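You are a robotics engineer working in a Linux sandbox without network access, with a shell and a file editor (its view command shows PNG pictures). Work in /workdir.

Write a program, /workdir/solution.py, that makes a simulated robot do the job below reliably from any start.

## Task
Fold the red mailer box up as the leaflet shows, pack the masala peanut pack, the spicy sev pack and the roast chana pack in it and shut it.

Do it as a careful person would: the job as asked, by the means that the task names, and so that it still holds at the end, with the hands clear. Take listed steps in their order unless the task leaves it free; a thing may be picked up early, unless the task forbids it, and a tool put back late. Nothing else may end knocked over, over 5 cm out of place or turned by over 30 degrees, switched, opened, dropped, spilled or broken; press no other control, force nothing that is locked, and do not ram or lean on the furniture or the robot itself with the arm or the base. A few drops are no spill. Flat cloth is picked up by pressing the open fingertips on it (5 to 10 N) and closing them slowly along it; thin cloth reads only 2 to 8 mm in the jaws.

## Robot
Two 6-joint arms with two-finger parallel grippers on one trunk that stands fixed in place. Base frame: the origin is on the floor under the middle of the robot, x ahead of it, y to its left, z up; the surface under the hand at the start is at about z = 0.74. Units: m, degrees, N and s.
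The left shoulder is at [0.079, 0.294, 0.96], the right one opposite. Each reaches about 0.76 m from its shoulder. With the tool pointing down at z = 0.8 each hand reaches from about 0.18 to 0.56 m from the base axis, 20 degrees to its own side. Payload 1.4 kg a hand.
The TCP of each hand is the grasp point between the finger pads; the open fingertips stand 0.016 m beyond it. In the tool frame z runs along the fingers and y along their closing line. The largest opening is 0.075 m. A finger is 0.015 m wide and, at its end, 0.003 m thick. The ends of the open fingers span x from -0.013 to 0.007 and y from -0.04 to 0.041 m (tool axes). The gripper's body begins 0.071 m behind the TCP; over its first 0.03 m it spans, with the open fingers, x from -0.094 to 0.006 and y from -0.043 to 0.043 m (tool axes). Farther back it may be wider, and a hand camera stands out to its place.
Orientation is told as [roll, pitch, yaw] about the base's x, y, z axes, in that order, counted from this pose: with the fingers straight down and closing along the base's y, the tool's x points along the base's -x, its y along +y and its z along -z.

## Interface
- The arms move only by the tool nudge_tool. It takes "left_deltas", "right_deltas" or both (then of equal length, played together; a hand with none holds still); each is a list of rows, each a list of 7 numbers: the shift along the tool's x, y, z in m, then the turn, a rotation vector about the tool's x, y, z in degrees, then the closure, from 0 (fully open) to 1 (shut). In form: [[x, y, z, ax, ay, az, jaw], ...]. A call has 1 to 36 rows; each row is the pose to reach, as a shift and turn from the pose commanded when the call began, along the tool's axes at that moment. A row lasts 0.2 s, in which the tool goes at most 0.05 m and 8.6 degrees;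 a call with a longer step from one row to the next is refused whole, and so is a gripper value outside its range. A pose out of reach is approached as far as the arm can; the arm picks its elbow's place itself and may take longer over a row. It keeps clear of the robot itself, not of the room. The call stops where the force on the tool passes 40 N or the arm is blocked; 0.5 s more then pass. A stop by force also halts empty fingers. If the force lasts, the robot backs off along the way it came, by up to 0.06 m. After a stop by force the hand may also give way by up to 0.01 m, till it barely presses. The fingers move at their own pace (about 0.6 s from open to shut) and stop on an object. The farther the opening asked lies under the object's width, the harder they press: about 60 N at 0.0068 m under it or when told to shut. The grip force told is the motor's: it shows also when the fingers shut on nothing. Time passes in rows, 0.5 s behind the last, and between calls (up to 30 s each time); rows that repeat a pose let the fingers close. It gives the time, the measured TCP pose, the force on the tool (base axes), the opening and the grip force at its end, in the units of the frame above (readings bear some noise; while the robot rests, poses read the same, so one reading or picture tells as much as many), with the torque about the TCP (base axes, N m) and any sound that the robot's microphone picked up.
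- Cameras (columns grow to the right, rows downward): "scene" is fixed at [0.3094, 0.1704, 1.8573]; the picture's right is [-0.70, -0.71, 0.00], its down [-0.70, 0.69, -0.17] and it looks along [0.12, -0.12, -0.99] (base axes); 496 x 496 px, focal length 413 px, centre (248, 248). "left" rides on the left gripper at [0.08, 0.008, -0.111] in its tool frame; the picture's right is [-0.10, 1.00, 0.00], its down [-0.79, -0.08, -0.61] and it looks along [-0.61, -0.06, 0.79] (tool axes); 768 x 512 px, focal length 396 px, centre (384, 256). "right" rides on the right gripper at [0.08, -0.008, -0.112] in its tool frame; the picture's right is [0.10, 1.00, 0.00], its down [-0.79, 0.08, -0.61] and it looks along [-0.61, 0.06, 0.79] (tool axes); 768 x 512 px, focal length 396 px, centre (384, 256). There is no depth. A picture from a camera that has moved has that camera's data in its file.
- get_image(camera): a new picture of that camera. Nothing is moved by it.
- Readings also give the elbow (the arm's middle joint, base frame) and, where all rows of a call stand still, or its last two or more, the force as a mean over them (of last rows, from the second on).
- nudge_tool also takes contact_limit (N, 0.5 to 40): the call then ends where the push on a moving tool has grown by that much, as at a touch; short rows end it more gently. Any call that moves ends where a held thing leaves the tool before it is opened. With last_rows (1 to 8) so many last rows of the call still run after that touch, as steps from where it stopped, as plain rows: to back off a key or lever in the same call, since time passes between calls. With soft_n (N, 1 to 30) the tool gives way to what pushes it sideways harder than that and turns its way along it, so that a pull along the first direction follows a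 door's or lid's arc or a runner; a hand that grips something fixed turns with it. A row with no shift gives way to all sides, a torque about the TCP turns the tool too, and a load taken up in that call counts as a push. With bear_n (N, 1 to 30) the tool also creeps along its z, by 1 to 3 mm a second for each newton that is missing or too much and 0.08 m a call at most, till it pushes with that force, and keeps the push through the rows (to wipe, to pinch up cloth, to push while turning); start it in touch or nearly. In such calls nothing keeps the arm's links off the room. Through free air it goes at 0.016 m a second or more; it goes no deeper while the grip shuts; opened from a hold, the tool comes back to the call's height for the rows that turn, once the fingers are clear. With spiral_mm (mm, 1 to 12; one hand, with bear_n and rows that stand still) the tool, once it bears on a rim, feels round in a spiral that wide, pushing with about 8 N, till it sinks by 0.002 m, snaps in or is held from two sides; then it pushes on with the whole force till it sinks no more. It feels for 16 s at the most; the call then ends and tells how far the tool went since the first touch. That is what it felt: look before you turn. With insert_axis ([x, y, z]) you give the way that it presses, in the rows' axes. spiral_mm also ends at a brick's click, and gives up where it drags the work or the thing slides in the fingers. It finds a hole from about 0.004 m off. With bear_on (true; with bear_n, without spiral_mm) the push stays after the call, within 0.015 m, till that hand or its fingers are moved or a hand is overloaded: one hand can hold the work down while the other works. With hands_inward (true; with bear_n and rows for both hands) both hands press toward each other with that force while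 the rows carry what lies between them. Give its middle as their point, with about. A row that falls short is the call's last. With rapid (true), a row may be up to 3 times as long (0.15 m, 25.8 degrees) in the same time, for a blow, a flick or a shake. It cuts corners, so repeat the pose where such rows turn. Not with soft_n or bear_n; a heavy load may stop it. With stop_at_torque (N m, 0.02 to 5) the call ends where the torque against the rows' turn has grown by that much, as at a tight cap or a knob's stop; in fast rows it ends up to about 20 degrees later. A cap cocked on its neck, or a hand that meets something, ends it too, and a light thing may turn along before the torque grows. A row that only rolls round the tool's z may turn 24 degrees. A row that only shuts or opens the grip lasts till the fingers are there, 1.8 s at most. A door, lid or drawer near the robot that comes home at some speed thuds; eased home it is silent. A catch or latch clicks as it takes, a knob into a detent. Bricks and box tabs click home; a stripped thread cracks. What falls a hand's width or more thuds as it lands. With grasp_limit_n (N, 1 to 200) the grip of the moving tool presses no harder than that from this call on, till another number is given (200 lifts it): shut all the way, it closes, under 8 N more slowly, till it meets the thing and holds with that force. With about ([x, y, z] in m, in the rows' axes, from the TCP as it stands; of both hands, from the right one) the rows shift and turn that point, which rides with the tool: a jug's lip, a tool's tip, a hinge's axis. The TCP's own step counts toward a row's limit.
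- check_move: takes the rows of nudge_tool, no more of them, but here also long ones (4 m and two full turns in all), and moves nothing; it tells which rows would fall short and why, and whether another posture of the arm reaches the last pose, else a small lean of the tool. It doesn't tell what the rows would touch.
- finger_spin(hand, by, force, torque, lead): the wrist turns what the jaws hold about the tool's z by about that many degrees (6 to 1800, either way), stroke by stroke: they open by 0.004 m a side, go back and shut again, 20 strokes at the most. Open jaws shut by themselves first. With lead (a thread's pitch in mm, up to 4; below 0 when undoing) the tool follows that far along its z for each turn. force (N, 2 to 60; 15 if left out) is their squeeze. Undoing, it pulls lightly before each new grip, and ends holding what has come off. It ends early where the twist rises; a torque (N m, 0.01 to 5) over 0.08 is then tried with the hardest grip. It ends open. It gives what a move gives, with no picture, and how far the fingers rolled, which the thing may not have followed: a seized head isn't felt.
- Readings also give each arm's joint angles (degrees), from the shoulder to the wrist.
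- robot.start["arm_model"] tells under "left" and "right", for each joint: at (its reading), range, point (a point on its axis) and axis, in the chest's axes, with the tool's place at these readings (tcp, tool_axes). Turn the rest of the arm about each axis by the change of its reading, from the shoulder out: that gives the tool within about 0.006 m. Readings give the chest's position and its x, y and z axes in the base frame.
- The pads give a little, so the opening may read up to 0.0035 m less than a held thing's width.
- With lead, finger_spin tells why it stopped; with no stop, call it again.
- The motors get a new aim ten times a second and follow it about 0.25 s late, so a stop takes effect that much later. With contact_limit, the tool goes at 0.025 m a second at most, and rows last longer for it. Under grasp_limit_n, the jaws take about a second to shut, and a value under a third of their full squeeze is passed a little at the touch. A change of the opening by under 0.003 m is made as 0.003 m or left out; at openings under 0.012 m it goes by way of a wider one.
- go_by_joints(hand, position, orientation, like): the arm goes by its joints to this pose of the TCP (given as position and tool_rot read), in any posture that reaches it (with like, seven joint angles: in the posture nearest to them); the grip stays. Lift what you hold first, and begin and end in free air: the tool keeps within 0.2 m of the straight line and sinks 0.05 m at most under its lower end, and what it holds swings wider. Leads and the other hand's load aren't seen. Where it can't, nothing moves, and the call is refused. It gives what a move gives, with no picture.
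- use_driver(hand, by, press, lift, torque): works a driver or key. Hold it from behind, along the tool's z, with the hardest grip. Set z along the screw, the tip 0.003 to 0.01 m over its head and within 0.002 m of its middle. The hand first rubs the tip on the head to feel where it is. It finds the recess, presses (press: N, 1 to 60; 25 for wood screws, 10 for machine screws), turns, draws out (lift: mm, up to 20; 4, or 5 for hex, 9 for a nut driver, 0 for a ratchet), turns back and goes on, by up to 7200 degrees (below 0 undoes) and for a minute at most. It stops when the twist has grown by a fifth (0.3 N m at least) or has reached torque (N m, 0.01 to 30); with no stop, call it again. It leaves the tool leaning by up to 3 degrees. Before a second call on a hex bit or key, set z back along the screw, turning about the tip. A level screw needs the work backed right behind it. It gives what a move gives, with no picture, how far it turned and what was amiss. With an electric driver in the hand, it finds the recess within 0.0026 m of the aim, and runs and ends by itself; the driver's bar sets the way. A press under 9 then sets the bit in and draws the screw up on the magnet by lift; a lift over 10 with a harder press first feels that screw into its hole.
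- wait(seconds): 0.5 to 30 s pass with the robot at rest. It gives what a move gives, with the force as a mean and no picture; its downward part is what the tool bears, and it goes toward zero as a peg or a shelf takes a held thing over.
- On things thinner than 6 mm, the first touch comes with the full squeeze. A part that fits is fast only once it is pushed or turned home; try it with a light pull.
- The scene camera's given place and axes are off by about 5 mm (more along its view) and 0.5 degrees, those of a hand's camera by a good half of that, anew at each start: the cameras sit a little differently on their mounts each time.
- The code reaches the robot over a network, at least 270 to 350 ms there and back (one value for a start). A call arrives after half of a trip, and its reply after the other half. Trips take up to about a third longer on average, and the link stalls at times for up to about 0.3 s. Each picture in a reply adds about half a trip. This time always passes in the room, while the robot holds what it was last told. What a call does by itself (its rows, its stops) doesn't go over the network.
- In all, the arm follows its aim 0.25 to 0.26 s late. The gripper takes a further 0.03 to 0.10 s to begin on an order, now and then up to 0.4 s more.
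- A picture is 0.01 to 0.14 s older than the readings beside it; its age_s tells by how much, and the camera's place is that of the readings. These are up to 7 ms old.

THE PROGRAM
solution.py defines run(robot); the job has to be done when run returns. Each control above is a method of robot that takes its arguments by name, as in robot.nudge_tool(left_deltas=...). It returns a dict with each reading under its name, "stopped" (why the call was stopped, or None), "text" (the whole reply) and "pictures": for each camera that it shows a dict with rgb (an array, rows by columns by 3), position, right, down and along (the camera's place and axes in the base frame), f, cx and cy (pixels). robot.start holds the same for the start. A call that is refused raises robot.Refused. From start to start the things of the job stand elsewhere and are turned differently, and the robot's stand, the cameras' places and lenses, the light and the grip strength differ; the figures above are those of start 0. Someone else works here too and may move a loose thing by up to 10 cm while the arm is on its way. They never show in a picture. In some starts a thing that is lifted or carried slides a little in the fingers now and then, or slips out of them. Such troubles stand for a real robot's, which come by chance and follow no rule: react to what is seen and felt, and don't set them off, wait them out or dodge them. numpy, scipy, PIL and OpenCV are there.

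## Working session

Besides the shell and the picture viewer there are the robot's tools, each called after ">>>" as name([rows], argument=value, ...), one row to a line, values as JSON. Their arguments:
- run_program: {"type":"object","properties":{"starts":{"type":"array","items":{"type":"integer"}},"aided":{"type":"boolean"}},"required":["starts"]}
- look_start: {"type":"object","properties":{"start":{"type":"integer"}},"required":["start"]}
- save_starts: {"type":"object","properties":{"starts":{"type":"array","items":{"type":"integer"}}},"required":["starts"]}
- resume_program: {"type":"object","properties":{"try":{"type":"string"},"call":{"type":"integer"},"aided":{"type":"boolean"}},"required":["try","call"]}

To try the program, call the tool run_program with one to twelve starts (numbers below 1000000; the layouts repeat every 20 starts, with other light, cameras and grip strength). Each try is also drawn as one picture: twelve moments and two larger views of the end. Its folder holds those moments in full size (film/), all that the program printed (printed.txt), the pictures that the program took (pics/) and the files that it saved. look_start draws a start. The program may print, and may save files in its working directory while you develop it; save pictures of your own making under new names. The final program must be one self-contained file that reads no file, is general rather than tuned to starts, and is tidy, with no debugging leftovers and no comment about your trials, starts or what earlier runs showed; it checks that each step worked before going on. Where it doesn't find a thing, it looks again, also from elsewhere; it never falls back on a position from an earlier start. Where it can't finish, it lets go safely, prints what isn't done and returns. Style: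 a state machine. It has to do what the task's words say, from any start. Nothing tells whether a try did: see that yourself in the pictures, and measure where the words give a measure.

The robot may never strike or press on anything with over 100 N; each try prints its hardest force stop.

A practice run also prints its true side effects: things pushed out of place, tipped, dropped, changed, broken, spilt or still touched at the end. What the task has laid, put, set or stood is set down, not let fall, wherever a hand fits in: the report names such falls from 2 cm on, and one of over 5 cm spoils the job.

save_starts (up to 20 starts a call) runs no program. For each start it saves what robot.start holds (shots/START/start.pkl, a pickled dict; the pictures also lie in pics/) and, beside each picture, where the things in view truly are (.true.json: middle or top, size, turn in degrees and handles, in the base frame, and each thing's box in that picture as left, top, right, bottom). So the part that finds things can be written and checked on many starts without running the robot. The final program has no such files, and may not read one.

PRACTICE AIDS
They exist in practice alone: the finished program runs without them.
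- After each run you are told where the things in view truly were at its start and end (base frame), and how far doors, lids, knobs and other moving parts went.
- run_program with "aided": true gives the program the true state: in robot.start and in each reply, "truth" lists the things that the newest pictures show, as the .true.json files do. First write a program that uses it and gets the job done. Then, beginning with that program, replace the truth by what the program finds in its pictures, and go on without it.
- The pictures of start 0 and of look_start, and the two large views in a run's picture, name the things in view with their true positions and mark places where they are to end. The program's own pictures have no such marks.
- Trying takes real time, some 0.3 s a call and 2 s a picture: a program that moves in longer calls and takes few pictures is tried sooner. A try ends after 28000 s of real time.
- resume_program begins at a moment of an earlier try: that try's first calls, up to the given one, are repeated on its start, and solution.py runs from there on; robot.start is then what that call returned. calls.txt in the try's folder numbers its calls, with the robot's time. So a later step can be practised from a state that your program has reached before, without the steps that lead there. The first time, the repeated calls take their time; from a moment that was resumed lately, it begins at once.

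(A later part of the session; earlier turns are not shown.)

```bash
cd /workdir && sed -n 330,660p src/d_job.py
```

```text
    def tuck_edge(self, angles=()):
        R, t = self.box.panel('tuck', angles)
        return R @ vec(289, 20, 0) + t

    def flick(self):
        """Lift the tuck flap's edge by friction on one corner of a pad, so far that it stays up a little."""
        arms, box, pad, edge = self.arms, self.box, lower_pad('left'), self.tuck_edge()
        level = self.feel_table(edge * (1, 1, 0) + 14 * EX, scoop('left', 10, 24, 13))
        arms.move('left', box.aim(edge * (1, 1, 0) + level, scoop('left', 10, 24, 13), (-8, 0, -1.5), at=pad), pace=7)
        beside, aims = box.local(arms.where('left')) - edge, []
        for back, lid, tuck, lift in ((3, 5, 3, 1), (5, 11, 6, 1.6), (6, 19, 8, 2.2), (6, 27, 8, 2.5)):
            angles = {'back': back, 'lid': lid, 'tuck': tuck}
            R = scoop('left', 10 + 0.3 * (back + lid + tuck), 24, 13)
            push = box.panel('tuck', angles)[0] @ (-8, 0, lift)
            aims.append(box.aim(self.tuck_edge(angles) + beside, R, push, at=pad))
        self.eyes.expect({'back': 0}, 1)
        self.eyes.expect({'lid': 6, 'tuck': 0}, 5)
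        if beside[0] > -14:
            arms.move('left', *aims)
        here = box.local(arms.where('left'))
        arms.move('left', box.aim(here, scoop('left', 25), at=pad),
                  box.aim((330, 20, max(0.7 * here[2], 30)), scoop('left', 35), at=pad))
        self.eyes.look('scene', 'left')

    def raise_lid(self, first, last, radius):
        """With the lower finger under the tuck flap, swing the lid and the back wall up."""
        self.arms.move('left', *[self.round_wall('left', angle, np.interp(angle, (15, 50), radius), 1.2, 55, OPEN)
                                 for angle in np.linspace(first, last, int((last - first) / 12) + 1)], pace=25)

    def prop_lid(self):
        """Bend the back crease so that the lid stands off the table."""
        arms, box = self.arms, self.box
        self.press(23, True, right=box.aim((-30, 20, CARD), scoop('right', 30, 15)))
        for _ in range(4):
            if self.tuck_edge()[2] < 7:
                self.flick()
        require(self.tuck_edge()[2] > 5, 'the tuck flap does not come off the table')
        level = self.feel_table(vec(309, 20, 0), scoop('left', 57))
        level += np.clip(self.tuck_edge()[2] / 2 - 3, 0.5, 10) * EZ
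        arms.move('left', *[box.aim(vec(x, 20, 0) + level, scoop('left', 57), at=lower_pad('left'))
                            for x in (309, 260)], pace=8)
        self.eyes.expect({'back': 14, 'lid': 9}, 7)
        self.raise_lid(8, 58 + 4 * self.repeats, (200, 200))
        arms.move('left', *[self.round_wall('left', angle, radius, gap=OPEN)
                            for angle, radius in ((35, 205), (20, 220), (20, 255), (35, 275))])
        self.lift('right')

    def scoop_front(self):
        """Tip the blank over its propped back wall, get under the front wall and raise it."""
        arms, box = self.arms, self.box

        def aim(angle, radius, push=0):
            return self.round_wall('right', angle, radius, push, gap=OPEN)

        spot, R = box.panel('back')[0] @ vec(45, 20, 0) + HALF_X * EX, scoop('left', 5, 15)
        self.hover('left', box.aim(spot + 90 * EZ, R, gap=0))
        arms.move('left', box.aim(spot + 12 * EZ, R), box.aim((*spot[:2], 4), R, -5 * EZ, pace=6))
        arms.swing(right=[aim(25, 130)])
        arms.move('right', aim(11, 82), aim(16, 45), pace=20)
        self.lift('left', by=60)
        self.press(24, left=box.aim((20, 10, CARD), scoop('left', 36, 15)))
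        self.eyes.expect({'front': 86, 'left front ear': -25, 'right front ear': -25})
        push = self.drive('right', 16, 72, lambda angle, push: aim(angle, 48, push * min(1, angle / 30)), 6)
        arms.move('right', aim(45, 50), aim(24, 70), aim(24, 95))
        return push

    def fold_front(self):
        arms, box = self.arms, self.box
        if self.is_folded(front=25):
            push = 5.5
            self.press(24, True, left=box.aim((20, 10, CARD), scoop('left', 36, 15)))
            self.eyes.expect({'front': 86, 'left front ear': -25, 'right front ear': -25})
            arms.swing(right=[self.round_wall('right', 25, 130)])
        else:
            push = self.scoop_front() - 1
        arms.move('right', self.round_wall('right', 24, 95, lean=48), self.round_wall('right', 22, 58, lean=50))
        self.overfold('right', 25, push, (10, 13, 16, 19, 22, 25), 154, 52)
        self.lift('left', by=90)

    def fold_back(self):
        """Fold the back wall, while the right hand holds the base down and leans out of the lid's way."""
        arms, box, eyes, angle = self.arms, self.box, self.eyes, self.box.angles['back']

        def leaning(lean, force):
            return upright.but(R=box.R @ scoop('right', lean, 22), push=-force * EZ)

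        arms.swing(left=[self.round_wall('left', min(angle, 40), 275, gap=OPEN)])
        self.hover('right', box.aim((-100, 20, 150), scoop('right', 20, 22), gap=0),
                   box.aim((-18, 0, 95), scoop('right', 4, 22)))
        self.press(22, right=box.aim((-18, 0, CARD), scoop('right', 0, 22)))
        upright = arms.aim['right']
        eyes.expect({'front': 66, 'left front ear': -15, 'right front ear': -15}, 10)
        arms.move('right', leaning(32, 22))
        eyes.look('scene', 'left')
        eyes.expect({'back': 85, 'lid': -35, 'left back ear': -38, 'right back ear': -38})
        eyes.expect({'front': 70, 'left front ear': -16, 'right front ear': -16}, 10)
        if angle < 50:
            slope = max(15, angle + 0.6 * box.angles['lid'])
            arms.move('left', *[self.round_wall('left', slope - 10, radius, 0, 55, OPEN) for radius in (245, 172)])
            self.raise_lid(slope, 110, (172, 184))
            arms.move('left', *[self.round_wall('left', *at, gap=OPEN) for at in ((85, 190), (55, 200), (42, 245))])
        arms.move('left', *[self.round_wall('left', *at, lean=57) for at in ((38, 245), (30, 130), (42, 58))])
        self.overfold('left', 50, 6.5, (14, 19, 23, 26, 29, 32, 34), 163, 59)
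        self.folds['back'] += 1
        arms.move('right', leaning(32, 15), leaning(40, 15), pace=15, rest=2)
        arms.move('right', leaning(0, 12), bend=5)
        self.lift('right', by=100)
        arms.swing(left=[box.aim((260, 20, 130), scoop('left', 45))])

    # ---- ears and side walls

    def hold_front(self, angle):
        """Pinch the front wall with the right hand, set it to an angle and lean on it."""
        def aim(height, **more):
            wall = rot(EY, angle - 90)
            return self.box.aim(vec(-HALF_X, -55, CARD / 2) + wall @ (height * EZ), wall @ tool(90, 56), **more)

        self.hover('right', aim(120, gap=52))
        self.arms.move('right', aim(80), aim(32), pace=20)
        self.pinch('right', 30)
        self.lean('right', 15)
        self.eyes.expect({'front': angle}, min(4, self.eyes.doubt['front'] + 1))

    def fold_ear(self, hand, wall):
        """Fold an ear so far in that it springs back to lie along the side."""
        s, end, name = SIDE[hand], 1 if wall == 'back' else -1, f'{hand} {wall} ear'

        def aim(angle, push=0, radius=40, up=0):
            along, normal = vec(-end * sind(angle), s * cosd(angle), 0), vec(-end * cosd(angle), -s * sind(angle), 0)
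            if wall == 'back':
                R = tool(-s * np.interp(angle, (-45, 20, 155), (82, 80, 72)), np.interp(angle, (20, 155), (34, 44)),
                         s * np.interp(angle, (10, 120), (-75, 0)))
            else:
                R = tool(-s * np.interp(angle, (-45, 60, 155), (74, 92, 105)), 42)
            return self.box.aim(vec(end * HALF_X, s * 89.8, 22 + up) + radius * along - 4 * normal, R,
                                push * normal, gap=0)

        for _ in range(3):
            if self.box.angles[name] > 70:
                return
            first = min(self.box.angles[name], 0) - (40 if wall == 'back' else 28)
            start, outward = aim(first, 0, 50), self.box.R @ (s * EY)
            self.eyes.expect({name: 85}, 10)
            self.arms.swing(**{hand: [start.shifted(55 * outward + 40 * EZ, gap=0)]})
            self.arms.move(hand, start.shifted(40 * outward + 8 * EZ), start, pace=25)
            self.arms.move(hand, *[aim(angle, 2.2) for angle in np.linspace(first + 25, 156, 13)], pace=18)
            self.arms.move(hand, aim(130), aim(100), aim(75, 0, 45), aim(60, 0, 95, 25), pace=22)
            self.arms.swing(**{hand: [self.box.aim((0, s * 210, 75), tool(-s * 85, 60), gap=OPEN)]})
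            self.eyes.look('scene', hand)
        require(self.box.angles[name] > 70, f'the {name} does not stay in')

    def straighten_walls(self):
        """Nudge the back wall and tilt the held front wall upright, or the side won't close over their ears."""
        arms, box = self.arms, self.box

        def aim(x, y, z=36, push=0):
            return box.aim((x, y, z), tool(-82, 34, -75), -push * EX, gap=0)

        arms.swing(left=[aim(40, 190, 70), aim(90, 150, 45)])
        arms.move('left', aim(85, 76), aim(60, 76, push=3), pace=20, rest=1)
        arms.move('left', aim(80, 76), aim(85, 150, 45), aim(40, 190, 70), pace=20)
        arms.move('right', arms.aim['right'].turned(box.world((-HALF_X, 0, CARD / 2)), rot(box.R @ EY, 5)))

    def raise_side(self, hand):
        """Tip the held box, get under the flat side, raise it and bend its inner wall over the ears."""
        arms, box, s, holder = self.arms, self.box, SIDE[hand], OTHER[hand]

        def under(outer, top, inner, push, lean, gap):
            R, t = box.panel(f'{hand} inner', {f'{hand} outer': outer, f'{hand} top': top, f'{hand} inner': inner})
            return box.aim(R @ vec(0, s * 210, -5) + t, leaning_out(hand, lean), push * R[:, 2],
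                           at=(0, -s * gap / 2, 16), gap=gap)

        level, low = arms.here(holder), leaning_out(hand, 52)
        arms.swing(**{hand: [box.aim((20, s * 275, 70), low, gap=0)]})
        arms.move(holder, level, level.turned(box.world((0, -s * HALF_Y, 0)), rot(box.R @ EX, s * 13)), pace=15)
        arms.move(hand, box.aim((0, s * 255, 38), low), box.aim((0, s * 205, 32), low), pace=20)
        arms.move(holder, level, level.but(push=-15 * EZ), pace=15)
        arms.move(hand, *[under(a, 8, 8, 1.6, np.interp(a, (30, 90), (52, 15)), np.interp(a, (55, 90), (0, OPEN)))
                          for a in np.linspace(25, 90, 6)], pace=20)
        arms.move(hand, *[under(90, top, 13, 2.5, lean, OPEN) for top, lean in ((25, 8), (45, 3), (65, 0))], pace=15)
        arms.move(hand, self.astride(hand, 43, 68, 75, 90, 2.5), self.astride(hand, 44, 52, 72, 110, 2.5), pace=8)

    def raise_side_again(self, hand):
        """Push a side that has sprung half open upright with the outer finger, and set the other on its inner wall."""
        s, first = SIDE[hand], np.clip(self.box.angles[f'{hand} outer'] - 20, 15, 60)

        def behind(angle, radius=57, push=0):
            along, normal = vec(0, s * cosd(angle), sind(angle)), vec(0, -s * sind(angle), cosd(angle))
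            return self.box.aim(vec(8, s * HALF_Y, CARD / 2) + radius * along - 2 * normal,
                                leaning_out(hand, np.interp(angle, (35, 90), (54, 12))), push * normal,
                                at=(0, s * OPEN / 2, 16), gap=OPEN)

        self.arms.swing(**{hand: [behind(first, 140)]})
        self.arms.move(hand, behind(first), *[behind(angle, push=2) for angle in np.linspace(first + 15, 90, 5)],
                       pace=15)
        self.arms.move(hand, self.astride(hand, 42, 66, 54, 110), self.astride(hand, 44, 52, 54, 110, 2.5), pace=8)

    def astride(self, hand, y, z, gap, angle, push=0):
        """The aim that has the inner fingertip at a place in the box, pushing on a wall that is bent by an angle."""
        s = SIDE[hand]
        return self.box.aim((8, s * y, z), tool(0, 65), push * vec(0, -s * cosd(angle), -sind(angle)),
                            at=(0, -s * gap / 2, 16), gap=gap)

    def roll_side(self, hand):
        """Sweep the inner wall down and close the fingers on the whole side."""
        arms = self.arms
        arms.move(hand, *[self.astride(hand, *row) for row in (
            (46, 46, 56, 117, 2.5), (51, 36, 47, 130, 2.5), (55, 28, 42, 141, 2.5), (60, 19, 37, 151, 2),
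            (66, 11, 31, 159, 2))], pace=4, rest=1)
        arms.move(hand, self.astride(hand, 76, 10, 18, 170, 2), self.astride(hand, 85, 10, 9.6, 180).but(gap=0),
                  pace=4, rest=2)
        arms.move(hand, self.at_side(hand, 12))
        thickness = arms.width(hand)
        arms.jaws(hand, thickness + 14)
        require(6 < thickness < 11, f'the {hand} side does not close')

    def seat_tabs(self, hand):
        """Pinch the side lightly and lean on it till its tabs click; rocking lets the fingers creep down."""
        arms = self.arms
        for squeeze in (10, 6, 10, 4, 12, 7):
            if self.is_locked(hand):
                break
            arms.move(hand, self.at_side(hand, 34, gap=18), pace=20)
            self.pinch(hand, squeeze)
            for force in (8, 15, 15, 20, 20):
                if self.is_locked(hand) or self.box.local(arms.where(hand))[2] < 12:
                    break
                self.lean(hand, force, 8)
                if force > 8 and not self.is_locked(hand):
                    aim = arms.here(hand, push=-force * EZ)
                    arms.move(hand, *[aim.turned(aim.point, rot(self.box.R @ EY, a)) for a in (8, -8, 0)], bend=6)
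            self.lean(hand, 0, 15)
            arms.jaws(hand, 18)
        arms.jaws(hand, 30 if self.is_locked(hand) else 55)
        arms.move(hand, self.at_side(hand, 30), self.at_side(hand, 110))

    def close_side(self, hand):
        """While the other hand holds the box, fold the ears in, roll the side over them and seat it."""
        sprung = self.is_folded(**{f'{hand} outer': 25, f'{hand} inner': 35})
        if hand == 'left':
            self.hold_front(82)
        else:
            self.carry_by_side(SIDE_POSE['right'])
            self.lean('left', 15)
        if not sprung:
            self.fold_ear(hand, 'back')
            self.fold_ear(hand, 'front')
        if hand == 'left':
            self.straighten_walls()
        self.eyes.expect(closed_side(hand))
        self.eyes.expect({'front': 88, 'back': 88}, 1.5)
        (self.raise_side_again if sprung else self.raise_side)(hand)
        self.roll_side(hand)
        self.seat_tabs(hand)
        if self.is_locked(hand):
            self.eyes.know(closed_side(hand), 0.5)
        self.let_go(OTHER[hand])

    def touch_top(self, hand, aim, places):
        """Feel for the top of the hand's side, and stay on the first place that bears the fingertips."""
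        for y in places:
            self.arms.move(hand, aim(y, 80), aim(y, 56).but(push=-EZ, pace=5), pace=20, rest=1)
            if self.box.local(self.arms.where(hand))[2] > 62:
                return y
            self.arms.move(hand, aim(y, 80), pace=20)
        raise Trouble(f'the top of the {hand} side is not to be felt')

    def over_side(self, hand, aim):
        self.hover(hand, aim(100, 150).shifted(self.box.R @ vec(-30, 0, 0)), aim(90, 105))

    def press_side(self, hand):
        """Press on top of the side, so that its tabs go all the way home."""
        def aim(y, z):
            return self.box.aim((8, SIDE[hand] * y, z), tool(0, 72), gap=5)

        if not self.is_locked(hand):
            self.straddle(hand, 30)
            self.seat_tabs(hand)
        self.over_side(hand, aim)
        self.touch_top(hand, aim, (87, 82, 92, 77))
        for force in (8, 15):
            self.lean(hand, force)
        self.lift(hand)
        if self.is_locked(hand):
            self.pressed.add(hand)
            self.eyes.fix(closed_side(hand) | (UPRIGHT if hand == 'right' else {}))

    # ---- the flaps of the lid

    def on_lid(self, panel, angles, point, R, push=(0, 0, 0), **more):
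        """An aim in a panel's flat coordinates, with the tool turned as if the panel stood upright."""
        frame, shift = self.box.panel(panel, angles)
        return self.box.aim(frame @ vec(*point) + shift, frame @ rot(EY, 90) @ R, frame @ vec(*push), **more)

    def wring(self, hand, aim, first, most, rest):
        """Pinch a flap, turn it over its crease and let it come back to where it rests."""
        arms = self.arms
        arms.swing(**{hand: [aim(first, 70).but(gap=52)]})
        arms.move(hand, aim(first), pace=30)
        self.pinch(hand, 30)
        arms.move(hand, *map(aim, np.r_[np.linspace(first, most, 15)[1:], np.linspace(most, rest, 7)[1:]]))
        arms.jaws(hand, 22)
        arms.move(hand, aim(rest, 52), pace=30)

    def fold_wing(self, hand):
        """Fold a wing so far onto the lid that it springs back to square."""
        arms, s, name, R = self.arms, SIDE[hand], f'{hand} wing', tool(-SIDE[hand] * 88, 13)

        def held(angle, out=0):
            return self.on_lid(name, {name: angle}, (184, s * (110 + out), CARD / 2), tool(-s * 90, 18))

        def astride(angle, gap, push=0, radius=39):
            along, normal = vec(0, s * cosd(angle), sind(angle)), vec(0, -s * sind(angle), cosd(angle))
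            return self.on_lid('lid', {}, vec(184, s * 81.6, CARD / 2) + radius * along - CARD / 2 * normal, R,
                               push * normal, at=(0, -np.sign(R[0, 1]) * gap / 2, 16), gap=gap)

        self.eyes.expect({name: 90}, 10)
        self.eyes.expect({'lid': self.box.angles['lid']}, 8)
        if self.box.angles[name] < 30:
            self.wring(hand, held, self.box.angles[name], 95, 50)
            arms.move(hand, astride(20, 50, 0, 85), pace=25)
        else:
            arms.swing(**{hand: [astride(20, 50, 0, 85)]})
        arms.move(hand, astride(25, 50, 0, 55), pace=25)
        arms.move(hand, *[astride(*row) for row in (
            (45, 60, 0), (60, 62, 0.5), (75, 62, 1), (90, 58, 2), (105, 52, 2.5), (120, 44, 2), (135, 36, 1.5),
            (150, 26, 1), (168, 14, 0))], pace=12, rest=2)
        deeper = self.on_lid('lid', {}, (184, s * 40, CARD), R, gap=12.7 - 2 * self.folds[name])
        arms.move(hand, astride(150, 30), deeper.but(gap=30), deeper, pace=12, rest=2)
        self.folds[name] += 1
```

```bash
cd /workdir && sed -n 660,981p src/d_job.py
```

```text
        self.folds[name] += 1
        arms.move(hand, astride(150, 35), astride(120, 60), astride(90, 70), astride(70, 70, 0, 50),
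                  astride(35, 70, 0, 88), pace=22)

    def fold_right_wing(self):
        self.carry_by_side(FLAP_POSE['right'])
        self.lean('left', 12)
        self.fold_wing('right')
        self.park('right')
        self.carry('left', FLAP_POSE['left'])
        self.let_go('left')

    def fold_left_wing(self):
        self.hold_front(90)
        self.fold_wing('left')
        self.let_go('right')

    def fold_tuck(self):
        lid = self.box.angles['lid']

        def held(angle, out=0):
            return self.on_lid('tuck', {'tuck': angle, 'lid': np.interp(angle, (0, 70), (lid, -28))},
                               (254 + out * sind(25), 54 + out * cosd(25), CARD / 2), tool(-90, 25))

        self.hold_front(90)
        self.eyes.expect({'tuck': 52})
        self.eyes.expect({'lid': lid}, 8)
        self.wring('left', held, self.box.angles['tuck'], 105, 54)
        self.let_go('right')

    def press_tuck(self):
        """Crease the tuck flap further, yet only so far that it will spring against the front wall and hold the lid.

        The flat side of the fingers presses on its edge, straight towards the lid's crease, so the lid stays put.
        """
        arms, box = self.arms, self.box
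        start = vec(box.angles['lid'], box.angles['tuck'])

        def aim(share, push=0, over=0):
            R, t = box.panel('tuck', zip(('lid', 'tuck'), start + share * (vec(-41, 123) - start)))
            return box.aim(R @ vec(289, 0, 0) + t + over * EZ, tool(0, 13), push * tool(0, 13)[:, 0],
                           at=(6.5, 0, -45), gap=0)

        self.hover('right', aim(0, over=40).shifted(box.R @ vec(-110, 0, 0), gap=0))
        self.eyes.expect({'lid': -34, 'tuck': 60}, 8)
        arms.move('right', aim(0, over=30), aim(0, over=5), pace=25)
        arms.move('right', *[aim(share, 1 + 3.5 * share) for share in np.linspace(0, 1, 6)], pace=10, rest=1)
        for push in (5.5, 7, 8.5):
            if arms.where('right')[2] > aim(1).point[2] + 2:
                arms.move('right', aim(1, push), pace=8, rest=1)
        depth = arms.where('right')[2] - aim(1).point[2]
        arms.move('right', aim(0.8, 2), aim(0.5, 1), aim(0.1), aim(0.1, over=30), pace=15)
        arms.move('right', arms.aim['right'].shifted(box.R @ vec(-110, 0, 10)))
        require(depth < 10, 'the tuck flap does not give')
        self.pressed.add('tuck')

    # ---- packing

    def find_pack(self, name):
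        """Find a pack, and look at it closely from a side that shows all of it."""
        for camera in ('scene', 'right', 'left'):
            view = self.eyes.take(camera)
            places = pack_spot(name, view, view.eye(self.eyes.errors))[0]
            if len(places) > 300:
                break
        require(len(places) > 300, f'the {name} is not to be seen')
        for azimuth, slope in ((80, 80), (45, 85), (100, 60), (10, 85)):
            aim = gaze(places.mean(0), azimuth, slope, 0, 300)
            if leeway('right', aim) > 2:
                self.arms.swing(right=[aim])
                view = self.eyes.take('right')
                pose = pack_pose(name, view, view.eye(self.eyes.errors))
                if pose:
                    return pose
        raise Trouble(f'the {name} is not in plain view')

    def pick(self, name):
        arms, (place, yaw) = self.arms, self.find_pack(name)
        grip = Aim(place + 5 * EZ, pack_grip(place, yaw))
        along = rot(EZ, yaw) @ EX * np.sign(grip.R[:, 2] @ rot(EZ, yaw) @ EX)
        arms.swing(right=[grip.shifted(90 * EZ - 40 * along, gap=64)])
        view = self.eyes.take('right')
        again = pack_pose(name, view, view.eye(self.eyes.errors))
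        if again:
            require(np.linalg.norm(again[0] - place) < 15, f'the {name} has been moved')
            grip = grip.but(point=again[0] + 5 * EZ)
        for aside in (0, 5, -5, 10, -10)[:1 + 2 * self.repeats]:
            aim = grip.shifted(aside * np.cross(EZ, along))
            arms.move('right', arms.aim['right'].shifted(27 * EZ * bool(aside)), aim.shifted(27 * EZ), aim.but(pace=7),
                      pace=25, rest=1)
            if arms.where('right')[2] < grip.point[2] + 12:
                break
        else:
            raise Trouble(f'the fingers do not get down beside the {name}')
        arms.jaws('right', 0, 16)
        require(abs(arms.width('right') - 41) < 5, f'the {name} is not between the fingers')
        arms.move('right', grip.shifted(15 * EZ, pace=8), grip.shifted(110 * EZ), holding=True)

    def in_box(self, y, z, **more):
        """The aim that leads the right hand into the box, past its lid."""
        return self.box.aim((np.interp(z, (20, 80, 125), (3, -4, -30)), y, z), rot(EX, y / 8) @ tool(0, 65), **more)

    def is_on_floor(self):
        return self.box.local(self.arms.where('right'))[2] < 15

    def reach_floor(self, y, **how):
        """Go down into the box, feeling for room to either side; return the place where the hand is down."""
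        places = y + vec(0, 0, -7, 7, -14, 14, 0)
        self.arms.move('right', self.in_box(y, 80), pace=25, **how)
        for last, y in zip(places, places[1:]):
            self.arms.move('right', self.in_box(last, 33), self.in_box(y, 33),
                           self.in_box(y, CARD + 4, push=-1.5 * EZ, pace=7), pace=25, rest=1, **how)
            if self.is_on_floor():
                break
        return y

    def leave_box(self, y):
        self.arms.move('right', self.in_box(y, 35, pace=10), self.in_box(y, 80), self.in_box(y, 125))

    def stow(self, name):
        arms = self.arms
        self.hover('right', self.in_box(PLACES_IN_BOX[name], 125))
        require(arms.width('right') > 30, f'the {name} has slipped from the fingers')
        y = self.reach_floor(PLACES_IN_BOX[name], holding=True)
        arms.jaws('right', arms.width('right') + 7)
        self.leave_box(y)

    def make_room(self):
        """Spread the two packs in the box apart with the backs of the fingers."""
        self.hover('right', self.in_box(0, 125, gap=0))
        y = self.reach_floor(0)
        if self.is_on_floor():
            self.arms.move('right', *[self.in_box(y * share, CARD + 4, gap=gap) for share, gap in (
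                (1, 12), (0.7, 20), (0.4, 28), (0, 36), (0, 44), (0, 52), (0, 52), (0, 44))])
        self.leave_box(0)

    def is_in_box(self, name):
        self.arms.swing(right=[gaze(self.box.origin, 50, 78, 0, 290)])
        view = self.eyes.take('right')
        places = pack_spot(name, view, view.eye(self.eyes.errors))[0]
        return len(places) > 300 and np.all(np.abs(self.box.local(places.mean(0))[:2]) < (45, 80))

    def pack(self, name):
        if not (self.repeats and self.is_in_box(name)):
            if not PLACES_IN_BOX[name]:
                self.make_room()
            self.park('right')
            self.pick(name)
            self.stow(name)
            require(self.is_in_box(name), f'the {name} is not in the box')
        self.packed.add(name)

    # ---- shutting

    def hold_side(self):
        """Hold the box down with one fingertip on its right side, out of the way of the lid and its wing."""
        def aim(y, z):
            return self.box.aim((15, -y, z), rot(EX, 35) @ tool(0, 75), at=(0, 8, 16), gap=16)

        self.over_side('right', aim)
        edge = self.touch_top('right', aim, (97, 94, 91, 88, 85))
        self.arms.move('right', aim(edge, 80), pace=20)
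        self.touch_top('right', aim, [edge - 4])
        self.lean('right', 8)
        self.lean('right', 15)
        require(self.box.local(self.arms.where('right'))[2] > 54, 'the finger has slid off the right side')

    def leave_side(self):
        here, out = self.arms.here('right'), self.box.R @ vec(0, -1, 1.2)
        self.arms.move('right', here, here.shifted(10 * out), here.shifted(70 * out), pace=20)

    def fork(self, lid, tuck, reach, off=0):
        """The aim that has one fingertip of the left hand on the tuck flap and the other on the lid.

        They push with what the two creases take. reach is the first one's distance from the corner.
        """
        (R, t), (S, u) = (self.box.panel(name, {'lid': lid, 'tuck': tuck}) for name in ('tuck', 'lid'))
        short = np.interp(tuck, (70, 114), (23, 29))
        front = R @ vec(230.7 + reach, -25, 0) + t
        span = S @ vec(230.7 - short, -25, 0) + u - front
        gap, tilt = np.linalg.norm(span), min(-heading(span[::2]), np.interp(lid, (-38, -20), (18, 50)))
        on_tuck = (not off) * 3 * max(tuck - 60, 0) / reach
        on_lid = (lid > -15) * max(0, 130 - on_tuck * (reach + 109 * cosd(tuck))) / (109 - short)
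        return self.box.aim(front - off * R[:, 2], rot(EY, tilt) @ tool(-90, np.interp(lid, (0, 45), (33, 55))),
                            on_tuck * R[:, 2] + on_lid * S[:, 2], at=(5, -gap / 2, 16), gap=gap)

    def follow(self, hand, aims):
        """Go through the aims one by one, and make up for how far the hand is pushed off them."""
        extra = np.zeros(3)
        for aim in aims:
            for _ in range(3):
                self.arms.move(hand, aim.shifted(extra, gap=aim.gap), pace=12)
                lag = aim.point - self.arms.where(hand)
                extra = np.clip(extra + 0.7 * lag, -18, 18)
                if np.linalg.norm(lag) < 5:
                    break
            require(np.linalg.norm(lag) < 16, 'something is in the way of the lid')

    def feel_front(self):
        """Touch the front wall with the fork; return how far beyond its aims the hand gets, across that wall."""
        arms, box, fork = self.arms, self.box, self.fork(59, 114, 36)

        def aim(x, y, z, push=0):
            return fork.but(point=box.world((x, y, z)), push=box.R @ (push * EX), gap=fork.gap)

        self.hover('left', aim(-78, 80, 130))
        arms.move('left', aim(-75, -25, 100), aim(-75, -25, 56), pace=25)
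        arms.move('left', aim(-HALF_X, -25, 56, 3), pace=5, rest=1)
        beyond = -HALF_X - CARD / 2 - box.local(arms.where('left'))[0]
        arms.move('left', aim(-75, -25, 56), aim(-75, -25, 100), aim(-78, 80, 130), pace=25)
        require(abs(beyond) < 15, 'the front wall is not where it is seen')
        return box.R @ EX * beyond

    def lead_tuck_in(self):
        """Swing the lid down in the fork of the fingers, which bends the tuck flap in behind the front wall."""
        box, beyond = self.box, self.feel_front()
        lid, tuck = box.angles['lid'], box.angles['tuck']
        steps = [(lid, tuck, 46, 22), (lid, tuck, 46, 3)]
        steps += [(angle, max(bend, tuck), *more) for angle, bend, *more in CLOSING if angle > lid]
        aims = [self.fork(*step) for step in steps]
        aims = [aim.shifted(-beyond * np.interp(step[0], (-10, 40), (0, 1)), gap=aim.gap)
                for aim, step in zip(aims, steps)]
        self.eyes.expect(SHUT, 12)
        self.arms.swing(left=[aims[0].but(point=box.world((10, 125, 265)), gap=aims[0].gap),
                              aims[0].shifted(box.R @ vec(0, 110, 55)), aims[0].shifted(35 * EZ)])
        self.follow('left', aims)

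    def reopen(self):
        """Hook a finger under a lid that has not gone in and bend it back, so that its crease resists again."""
        arms, box, finger = self.arms, self.box, tool(-90, 35)

        def under(angle, out=0):
            point = vec(HALF_X - 130 * cosd(angle), 80, 65 + 130 * sind(angle)) - out * finger[:, 2]
            return box.aim(point, finger, at=(-3, 0, -22), gap=0)

        first = max(0, 35 - box.angles['lid'])
        self.hold_side()
        self.pressed.discard('tuck')
        self.eyes.expect({'lid': -26, 'tuck': 45, 'left wing': 85, 'right wing': 85}, 12)
        arms.swing(left=[under(first, 120), under(first, 65)])
        arms.move('left', *map(under, np.linspace(first, 147, 11)), pace=15, rest=1)
        arms.move('left', under(120), under(90), under(90, 80), pace=20)
        self.leave_side()

    def shut(self):
        arms, box = self.arms, self.box

        def on_top(lid, push, gap=OPEN):
            R, t = box.panel('lid', {'lid': lid})
            return box.aim(R @ vec(197, -25, -1) + t, rot(EY, -12) @ tool(-90, 55), push * R[:, 2],
                           at=(0, gap / 2, 16), gap=gap)

        self.hold_side()
        if self.is_tuck_in():
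            self.eyes.expect(SHUT, 12)
            arms.swing(left=[on_top(70, 0).shifted(60 * EZ, gap=OPEN)])
        else:
            self.lead_tuck_in()
        arms.move('left', on_top(72, 3, 60), on_top(80, 4), on_top(88, 6), pace=8)
        arms.move('left', on_top(90, 12), pace=8, rest=2)
        arms.move('left', on_top(88, 0), on_top(70, 0), on_top(48, 0), pace=8)
        arms.move('left', on_top(48, 0).shifted(50 * EZ), on_top(48, 0).shifted(box.R @ vec(0, 130, 50)), pace=30)
        self.leave_side()
        arms.swing(**{hand: [gaze(box.origin + 45 * EZ, -SIDE[hand] * 75, 45, 0, 340)] for hand in HANDS})
        self.eyes.look('scene', *HANDS)


# ------------------------------------------------------------------------------- state machine

# A state has the pose that the box is brought to first, what is then done, and the test that it is done.
State = namedtuple('State', 'name pose act is_done')


def side_states(side):
    return (State(f'close the {side} side', SIDE_POSE[side] if side == 'left' else None,
                  lambda job: job.close_side(side), lambda job: job.is_closed(side)),
            State(f'lock the {side} side', SIDE_POSE[side],
                  lambda job: job.press_side(side), lambda job: side in job.pressed))


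def pack_state(name):
    return State(f'pack the {name}', FLAP_POSE['left'], lambda job: job.pack(name), lambda job: name in job.packed)


STATES = (
    State('find the blank', None, Job.survey, lambda job: job.found),
    State('prop the lid up', WALL_POSE, Job.prop_lid, lambda job: job.is_folded(back=7) or job.is_folded(front=25)),
    State('fold the front wall', WALL_POSE, Job.fold_front,
          lambda job: job.is_folded(front=79) or job.is_folded(back=50)),
    State('fold the back wall', WALL_POSE, Job.fold_back, Job.is_back_up),
    *side_states('left'),
    *side_states('right'),
    State('open the lid again', None, Job.reopen, lambda job: not job.is_ajar()),
    State('fold the right wing', None, Job.fold_right_wing, lambda job: job.is_square('right')),
    State('fold the left wing', FLAP_POSE['left'], Job.fold_left_wing, lambda job: job.is_square('left')),
    State('fold the tuck flap', FLAP_POSE['left'], Job.fold_tuck, lambda job: job.is_folded(tuck=40)),
    State('crease the tuck flap', FLAP_POSE['left'], Job.press_tuck, lambda job: 'tuck' in job.pressed),
    *map(pack_state, TINTS),
    State('shut the lid', FLAP_POSE['left'], Job.shut, Job.is_shut))
BACK_OFF = State('back off', None, Job.back_off, None)
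TRIES = 5


def run(robot):
    """Always take up the first state that is not done; after trouble, back off and look first."""
    job, tries, state = Job(robot), Counter(), STATES[0]
    while state and tries[state.name] < TRIES:
        job.repeats = tries[state.name]
        tries[state.name] += 1
        try:
            job.bring_box(state.pose)
            state.act(job)
            if state is not BACK_OFF:
                job.inspect()
        except Trouble as trouble:
            print(f'Trouble while trying to {state.name}: {trouble}')
            state = BACK_OFF
        else:
            tries[BACK_OFF.name] = 0
            state = next((state for state in STATES if not state.is_done(job)), None)
    left = [state.name for state in STATES if not state.is_done(job)]
    print('Not done: ' + ', '.join(left) if left else 'The box is folded, packed and shut.')
```

```bash
cd /workdir && cat t/hook.py && cat t/sum.py && cat t/seat.py
```

```text
# ================================================================= development hooks (not in the final file)
import inspect as _inspect, pickle as _pickle, time as _time, traceback as _tb
np.set_printoptions(precision=1,suppress=True,linewidth=250)
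_LOG=open('log.txt','w'); CTX={'n':0,'truth':{},'lags':[],'looks':[]}
_print=print
def log(*a): _print(*a,file=_LOG); _LOG.flush()
TN={'front wall':'front','back wall':'back','lid':'lid','tuck flap':'tuck'}
for _s in HANDS:
    for _a,_b in(('front ear','front ear'),('back ear','back ear'),('outer wall','outer'),('wall top','top'),('inner wall','inner'),('lid wing','wing')): TN[f'{_s} {_a}']=f'{_s} {_b}'
SHORT={n:(n.split()[0][0].upper()+''.join(w[0] for w in n.split()[1:]) if ' ' in n else n) for n in CREASES}
def _tag():
    f=_inspect.currentframe().f_back.f_back; out=[]
    while f:
        if f.f_code.co_qualname.startswith('Job.') and '<' not in f.f_code.co_qualname: out.append(f'{f.f_code.co_name}:{f.f_lineno-JOB0}')
        f=f.f_back
    return '/'.join(out[:2])
class Counted:
    def __init__(s,robot): s._r=robot
    def __getattr__(s,k):
        v=getattr(s._r,k)
        if k in('start','Refused'): return v
        def call(**a):
            CTX['n']+=1; r=v(**a)
            if k=='get_image':
                CTX['truth'].update({t['name']:t for t in r.get('truth') or []})
            else:
                CTX['truth']={}
                ex={k:v for k,v in r.items() if not any(k==h+'_'+x for h in HANDS for x in ('position','tool_rot','wrist_force','wrist_torque','grip_width','grip_force','joint angles','elbow')) and k not in('text','time','truth','pictures','chest position','chest axes') and 'allow a turn' not in k and 'mean force' not in k and k!='stops so far' and v}
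                if ex: log('  !',CTX['n'],_tag(),str(ex)[:260])
            return r
        return call
def true_box():
    T=CTX['truth']; ang={TN[n[15:]]:t['now'] for n,t in T.items() if 'now' in t}; b=T.get('red mailer box'); box=CTX['job'].box
    return ang,(vec(b['centre'][0]*1000,b['centre'][1]*1000,box.pose[2]+(b['yaw']+90-box.pose[2]+90)%180-90,b['tilt']) if b else None)
def peek(cam='scene',tag=''):
    if not CFG.get('aided',1): return
    CTX['job'].eyes.robot.get_image(camera=cam); ang,b=true_box()
    log('  SEE',f"#{CTX['n']}",tag,b,' '.join(f'{SHORT[k]}{v:.0f}' for k,v in ang.items() if abs(v)>.6))
_play,_look,_take,_fit,_jaws=Arms.play,Eyes.look,Eyes.take,Eyes.fit,Arms.jaws
def play(self,paths,**o):
    tag=_tag(); before={h:read_joints(self.reading,h) for h in HANDS}; sent=dict(self.sent); rows={h:self.rows(h,a,o.get('pace',40),o.get('bend',8)) for h,a in paths.items()}
    try: return _play(self,paths,**o)
    finally:
        box=CTX['job'].box; free=_inspect.currentframe().f_back.f_code.co_name=='swing'
        for h in paths:
            w=self.where(h); e=box.R.T@(w-self.aim[h].point); q,qc=read_joints(self.reading,h),inverse(h,*self.sent[h])
            CTX['lags'].append(dict(hand=h,tag=tag,free=free,q=q,before=before[h],path=np.array([inverse(h,*sent[h])]+[inverse(h,p,R) for p,R,_ in rows[h]]),push=self.aim[h].push,F=self.reading[h+'_wrist_force'],qi=inverse(h,*read_pose(self.reading,h))))
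            log(f"{'s' if free else 'm'} #{CTX['n']} {tag} {h[0]} at{box.local(w).round().astype(int)} e{e.round().astype(int)} w{self.width(h):.0f}")
        for k,cam in CFG.get('peek',{}).items():
            if not free and tag.startswith(k): peek(cam if cam!='hand' else list(paths)[0],tag)
def jaws(self,hand,*a):
    r=_jaws(self,hand,*a); log(f"j #{CTX['n']} {_tag()} {hand[0]} {a} w{self.width(hand):.1f}"); return r
def take(self,camera):
    v=_take(self,camera); v.n=CTX['n']; return v
def fit(self,views,prior,spread):
    r=_fit(self,views,prior,spread); CTX['match']=CTX.get('match','')+f' {r[0]:.2f}'
    CTX['looks'].append(dict(views=[(v.n,v.camera,{k:x for k,x in v.reading.items() if k not in('pictures','arm_model','truth','text')}) for v in views],prior=prior,spread=spread,cov=self.covariance,state=r.state,match=r.match,truth=true_box(),tag=_tag())); return r
def look(self,*c,**k):
    CTX['match']=''; unsure=[n for n,d in self.doubt.items() if d>3.01]
    try: return _look(self,*c,**k)
    finally:
        ang,b=true_box(); A=self.box.angles
        s=' '.join(f'{SHORT[n]}{A[n]:.0f}'+(f'({ang[n]:.0f})' if n in ang and abs(ang[n]-A[n])>2 else '')+(f'~{self.doubt[n]:.0f}' if self.doubt[n]>3.5 else '') for n in CREASES if n in unsure or n in ang and abs(ang[n]-A[n])>5)
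        log(f"L #{CTX['n']} {_tag()} {''.join(x[0] for x in c)}{CTX['match']} {self.box.pose.round().astype(int)}",'' if b is None else f'd{self.box.pose-b[:3]}'+(f' tilt{b[3]}' if b[3] else ''),s)
Arms.play,Eyes.look,Eyes.take,Eyes.fit,Arms.jaws=play,look,take,fit,jaws
def _dump(job):
    plain=lambda o:{k:v for k,v in vars(o).items() if k not in('robot','arms','box','eyes','views')}
    a=plain(job.arms); a['aim']={h:vars(x) for h,x in a['aim'].items()}; a['reading']={k:v for k,v in a['reading'].items() if k not in('pictures','arm_model')}
    return dict(n=CTX['n'],arms=a,box=plain(job.box),eyes=plain(job.eyes),job=plain(job))
_init,_run,_bring=Job.__init__,run,Job.bring_box
INDEX={s.name:k for k,s in enumerate(s for s in STATES if 'again' not in s.name)}
def init(self,robot):
    _init(self,robot); CTX['job']=self
    if CFG.get('resume'):
        d=_pickle.load(open('/workdir/runs/%s/state%s.pkl'%CFG['resume'][:2],'rb')); CTX['n']=d['n']; K=CFG['resume'][-1]
        self.found,self.pressed,self.packed=K>0,{s for s,k in(('left',5),('right',7)) if K>k},set(list(TINTS)[:max(0,K-12)])
        for o,k in((self.arms,'arms'),(self.box,'box'),(self.eyes,'eyes'),(self,'job')): vars(o).update(d[k])
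        self.arms.aim={h:Aim(**x) for h,x in self.arms.aim.items()}; exec(CFG.get('set',''))
def bring(job,pose):
    name=_inspect.currentframe().f_back.f_locals['state'].name; k=INDEX.get(name,-1); seen=CTX.setdefault('dumped',Counter())
    log(f"== {k if k>=0 else 99} {name} #{CTX['n']} t{job.arms.reading['time']:.0f} real{_time.time()-T0:.0f}")
    _pickle.dump(_dump(job),open(f"state{k if k>=0 else 99}{'_%d'%seen[k] if seen[k] else ''}.pkl",'wb')); seen[k]+=1
    if k>CFG.get('last',99): raise StopIteration
    _bring(job,pose)
Job.__init__,Job.bring_box=init,bring
def print(*a): log('  PRINT',*a); _print(*a)
T0=_time.time()
if CFG.get('resume'): STATES=([s for s in STATES if INDEX.get(s.name)==CFG['resume'][-1]][0]._replace(is_done=lambda job:True),)+STATES
TRIES=CFG.get('tries',TRIES)
def run(robot):
    try: _run(Counted(robot)); log('END')
    except StopIteration: log('STOP')
    except Exception: log(_tb.format_exc()); raise
    finally:
        j=CTX['job']; log(f"t{j.arms.reading['time']:.0f} real{_time.time()-T0:.0f} calls{CTX['n']} off",j.arms.offset['left'],j.arms.offset['right'])
        _pickle.dump({k:CTX[k] for k in('lags','looks')},open('data.pkl','wb'))
"""sum.py N [M]: very short summary of the logs of runs N..M"""
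import sys,glob,re,numpy as np
lo=int(sys.argv[1]); hi=int(sys.argv[2]) if len(sys.argv)>2 else 999
for d in sorted(glob.glob('/workdir/runs/*')):
    n=int(d.split('/')[-1][:3])
    if not lo<=n<=hi: continue
    try: lines=open(d+'/log.txt').read().split('\n')
    except OSError: continue
    D=[[float(x) for x in m.split()] for m in re.findall(r' d\[([^\]]*)\]',' '.join(lines))]
    C=np.median(D,0) if D else np.zeros(3); seq=[]; out=[]; told=set(); low=[]
    for l in lines:
        l=re.sub(r' +',' ',l).replace('[ ','[').replace("'",'')
        if l.startswith('=='): seq.append(l.split()[1].replace('99','B')); continue
        if l.startswith('L'):
            m=re.search(r' [slr]+((?: \d\.\d\d)+)',l); ms=[float(x) for x in m[1].split()] if m else [0]; no=l.split()[1]
            dd=re.search(r'd\[([^\]]*)\]',l); e=[abs(float(x)-c) for x,c in zip(dd[1].split(),C)] if dd else [0,0,0]
            if max(ms)<0.68: low.append(f'{no}:{max(ms)}')
            if (max(e[:2])>6.5 or e[2]>3) and 'survey' not in l: out.append(f'{no}pose{np.round(e)}')
            for x in re.findall(r'(\w+?)(-?\d+)\((-?\d+)\)',l):
                if abs(int(x[1])-int(x[2]))>(17 if x[0] in('Lt','Li','Rt','Ri') else 14 if x[0][-1]=='e' else 7) and x[0] not in told: told.add(x[0]); out.append(f'{no}{x[0]}{x[1]}({x[2]})')
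        elif l.startswith(' PRINT') and 'folded, packed' not in l: out.append('\n   '+l[7:].replace('Trouble while trying to ','')[:120])
        elif l[:2] in('m ','s '):
            e=[abs(int(x)) for x in re.search(r' e\[([^\]]*)\]',l)[1].split()]
            if max(e)>(30 if l[0]=='m' else 14): out.append(l.split()[1]+l.split()[2].split('/')[0]+f'e{max(e)}')
        elif l.startswith('Traceback') or 'Error' in l: out.append('\n'+l)
    s=' '.join(seq); s='plain' if s==' '.join(map(str,range(16))) else s
    print(d.split('/')[-1],'OK' if any('folded, packed' in l for l in lines) else 'FAIL',s,*out,*(['low']+low if low else []))
import sys,glob,re
for n in sys.argv[1:]:
  for f in sorted(glob.glob(f'/workdir/runs/{n}_start*/log.txt')):
    out='';last=None
    for l in open(f):
        if l.startswith('== 6'): out+='\n      R '
        if 'seat_tabs' in l or 'press_side' in l or 'tighten' in l:
            if l.startswith('j') and ('(0,' in l): out+=' P'+re.search(r'\(0, ([\d.]+)\) w([\d.]+)',l).expand(r'\1:\2')
            elif l.startswith('m') and 'lean' in l and 'seat' in l: out+=' '+re.search(r'at\[(.*?)\]',l)[1].split()[2]
            elif l.startswith('  !') and 'click' in l: out+=' '+('p' if 'press_side' in l and 'seat' not in l else '')+'C'*l.count('click')
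    print(f.split('/')[3][:3],f.split('/')[3][9:],'L',out)
```

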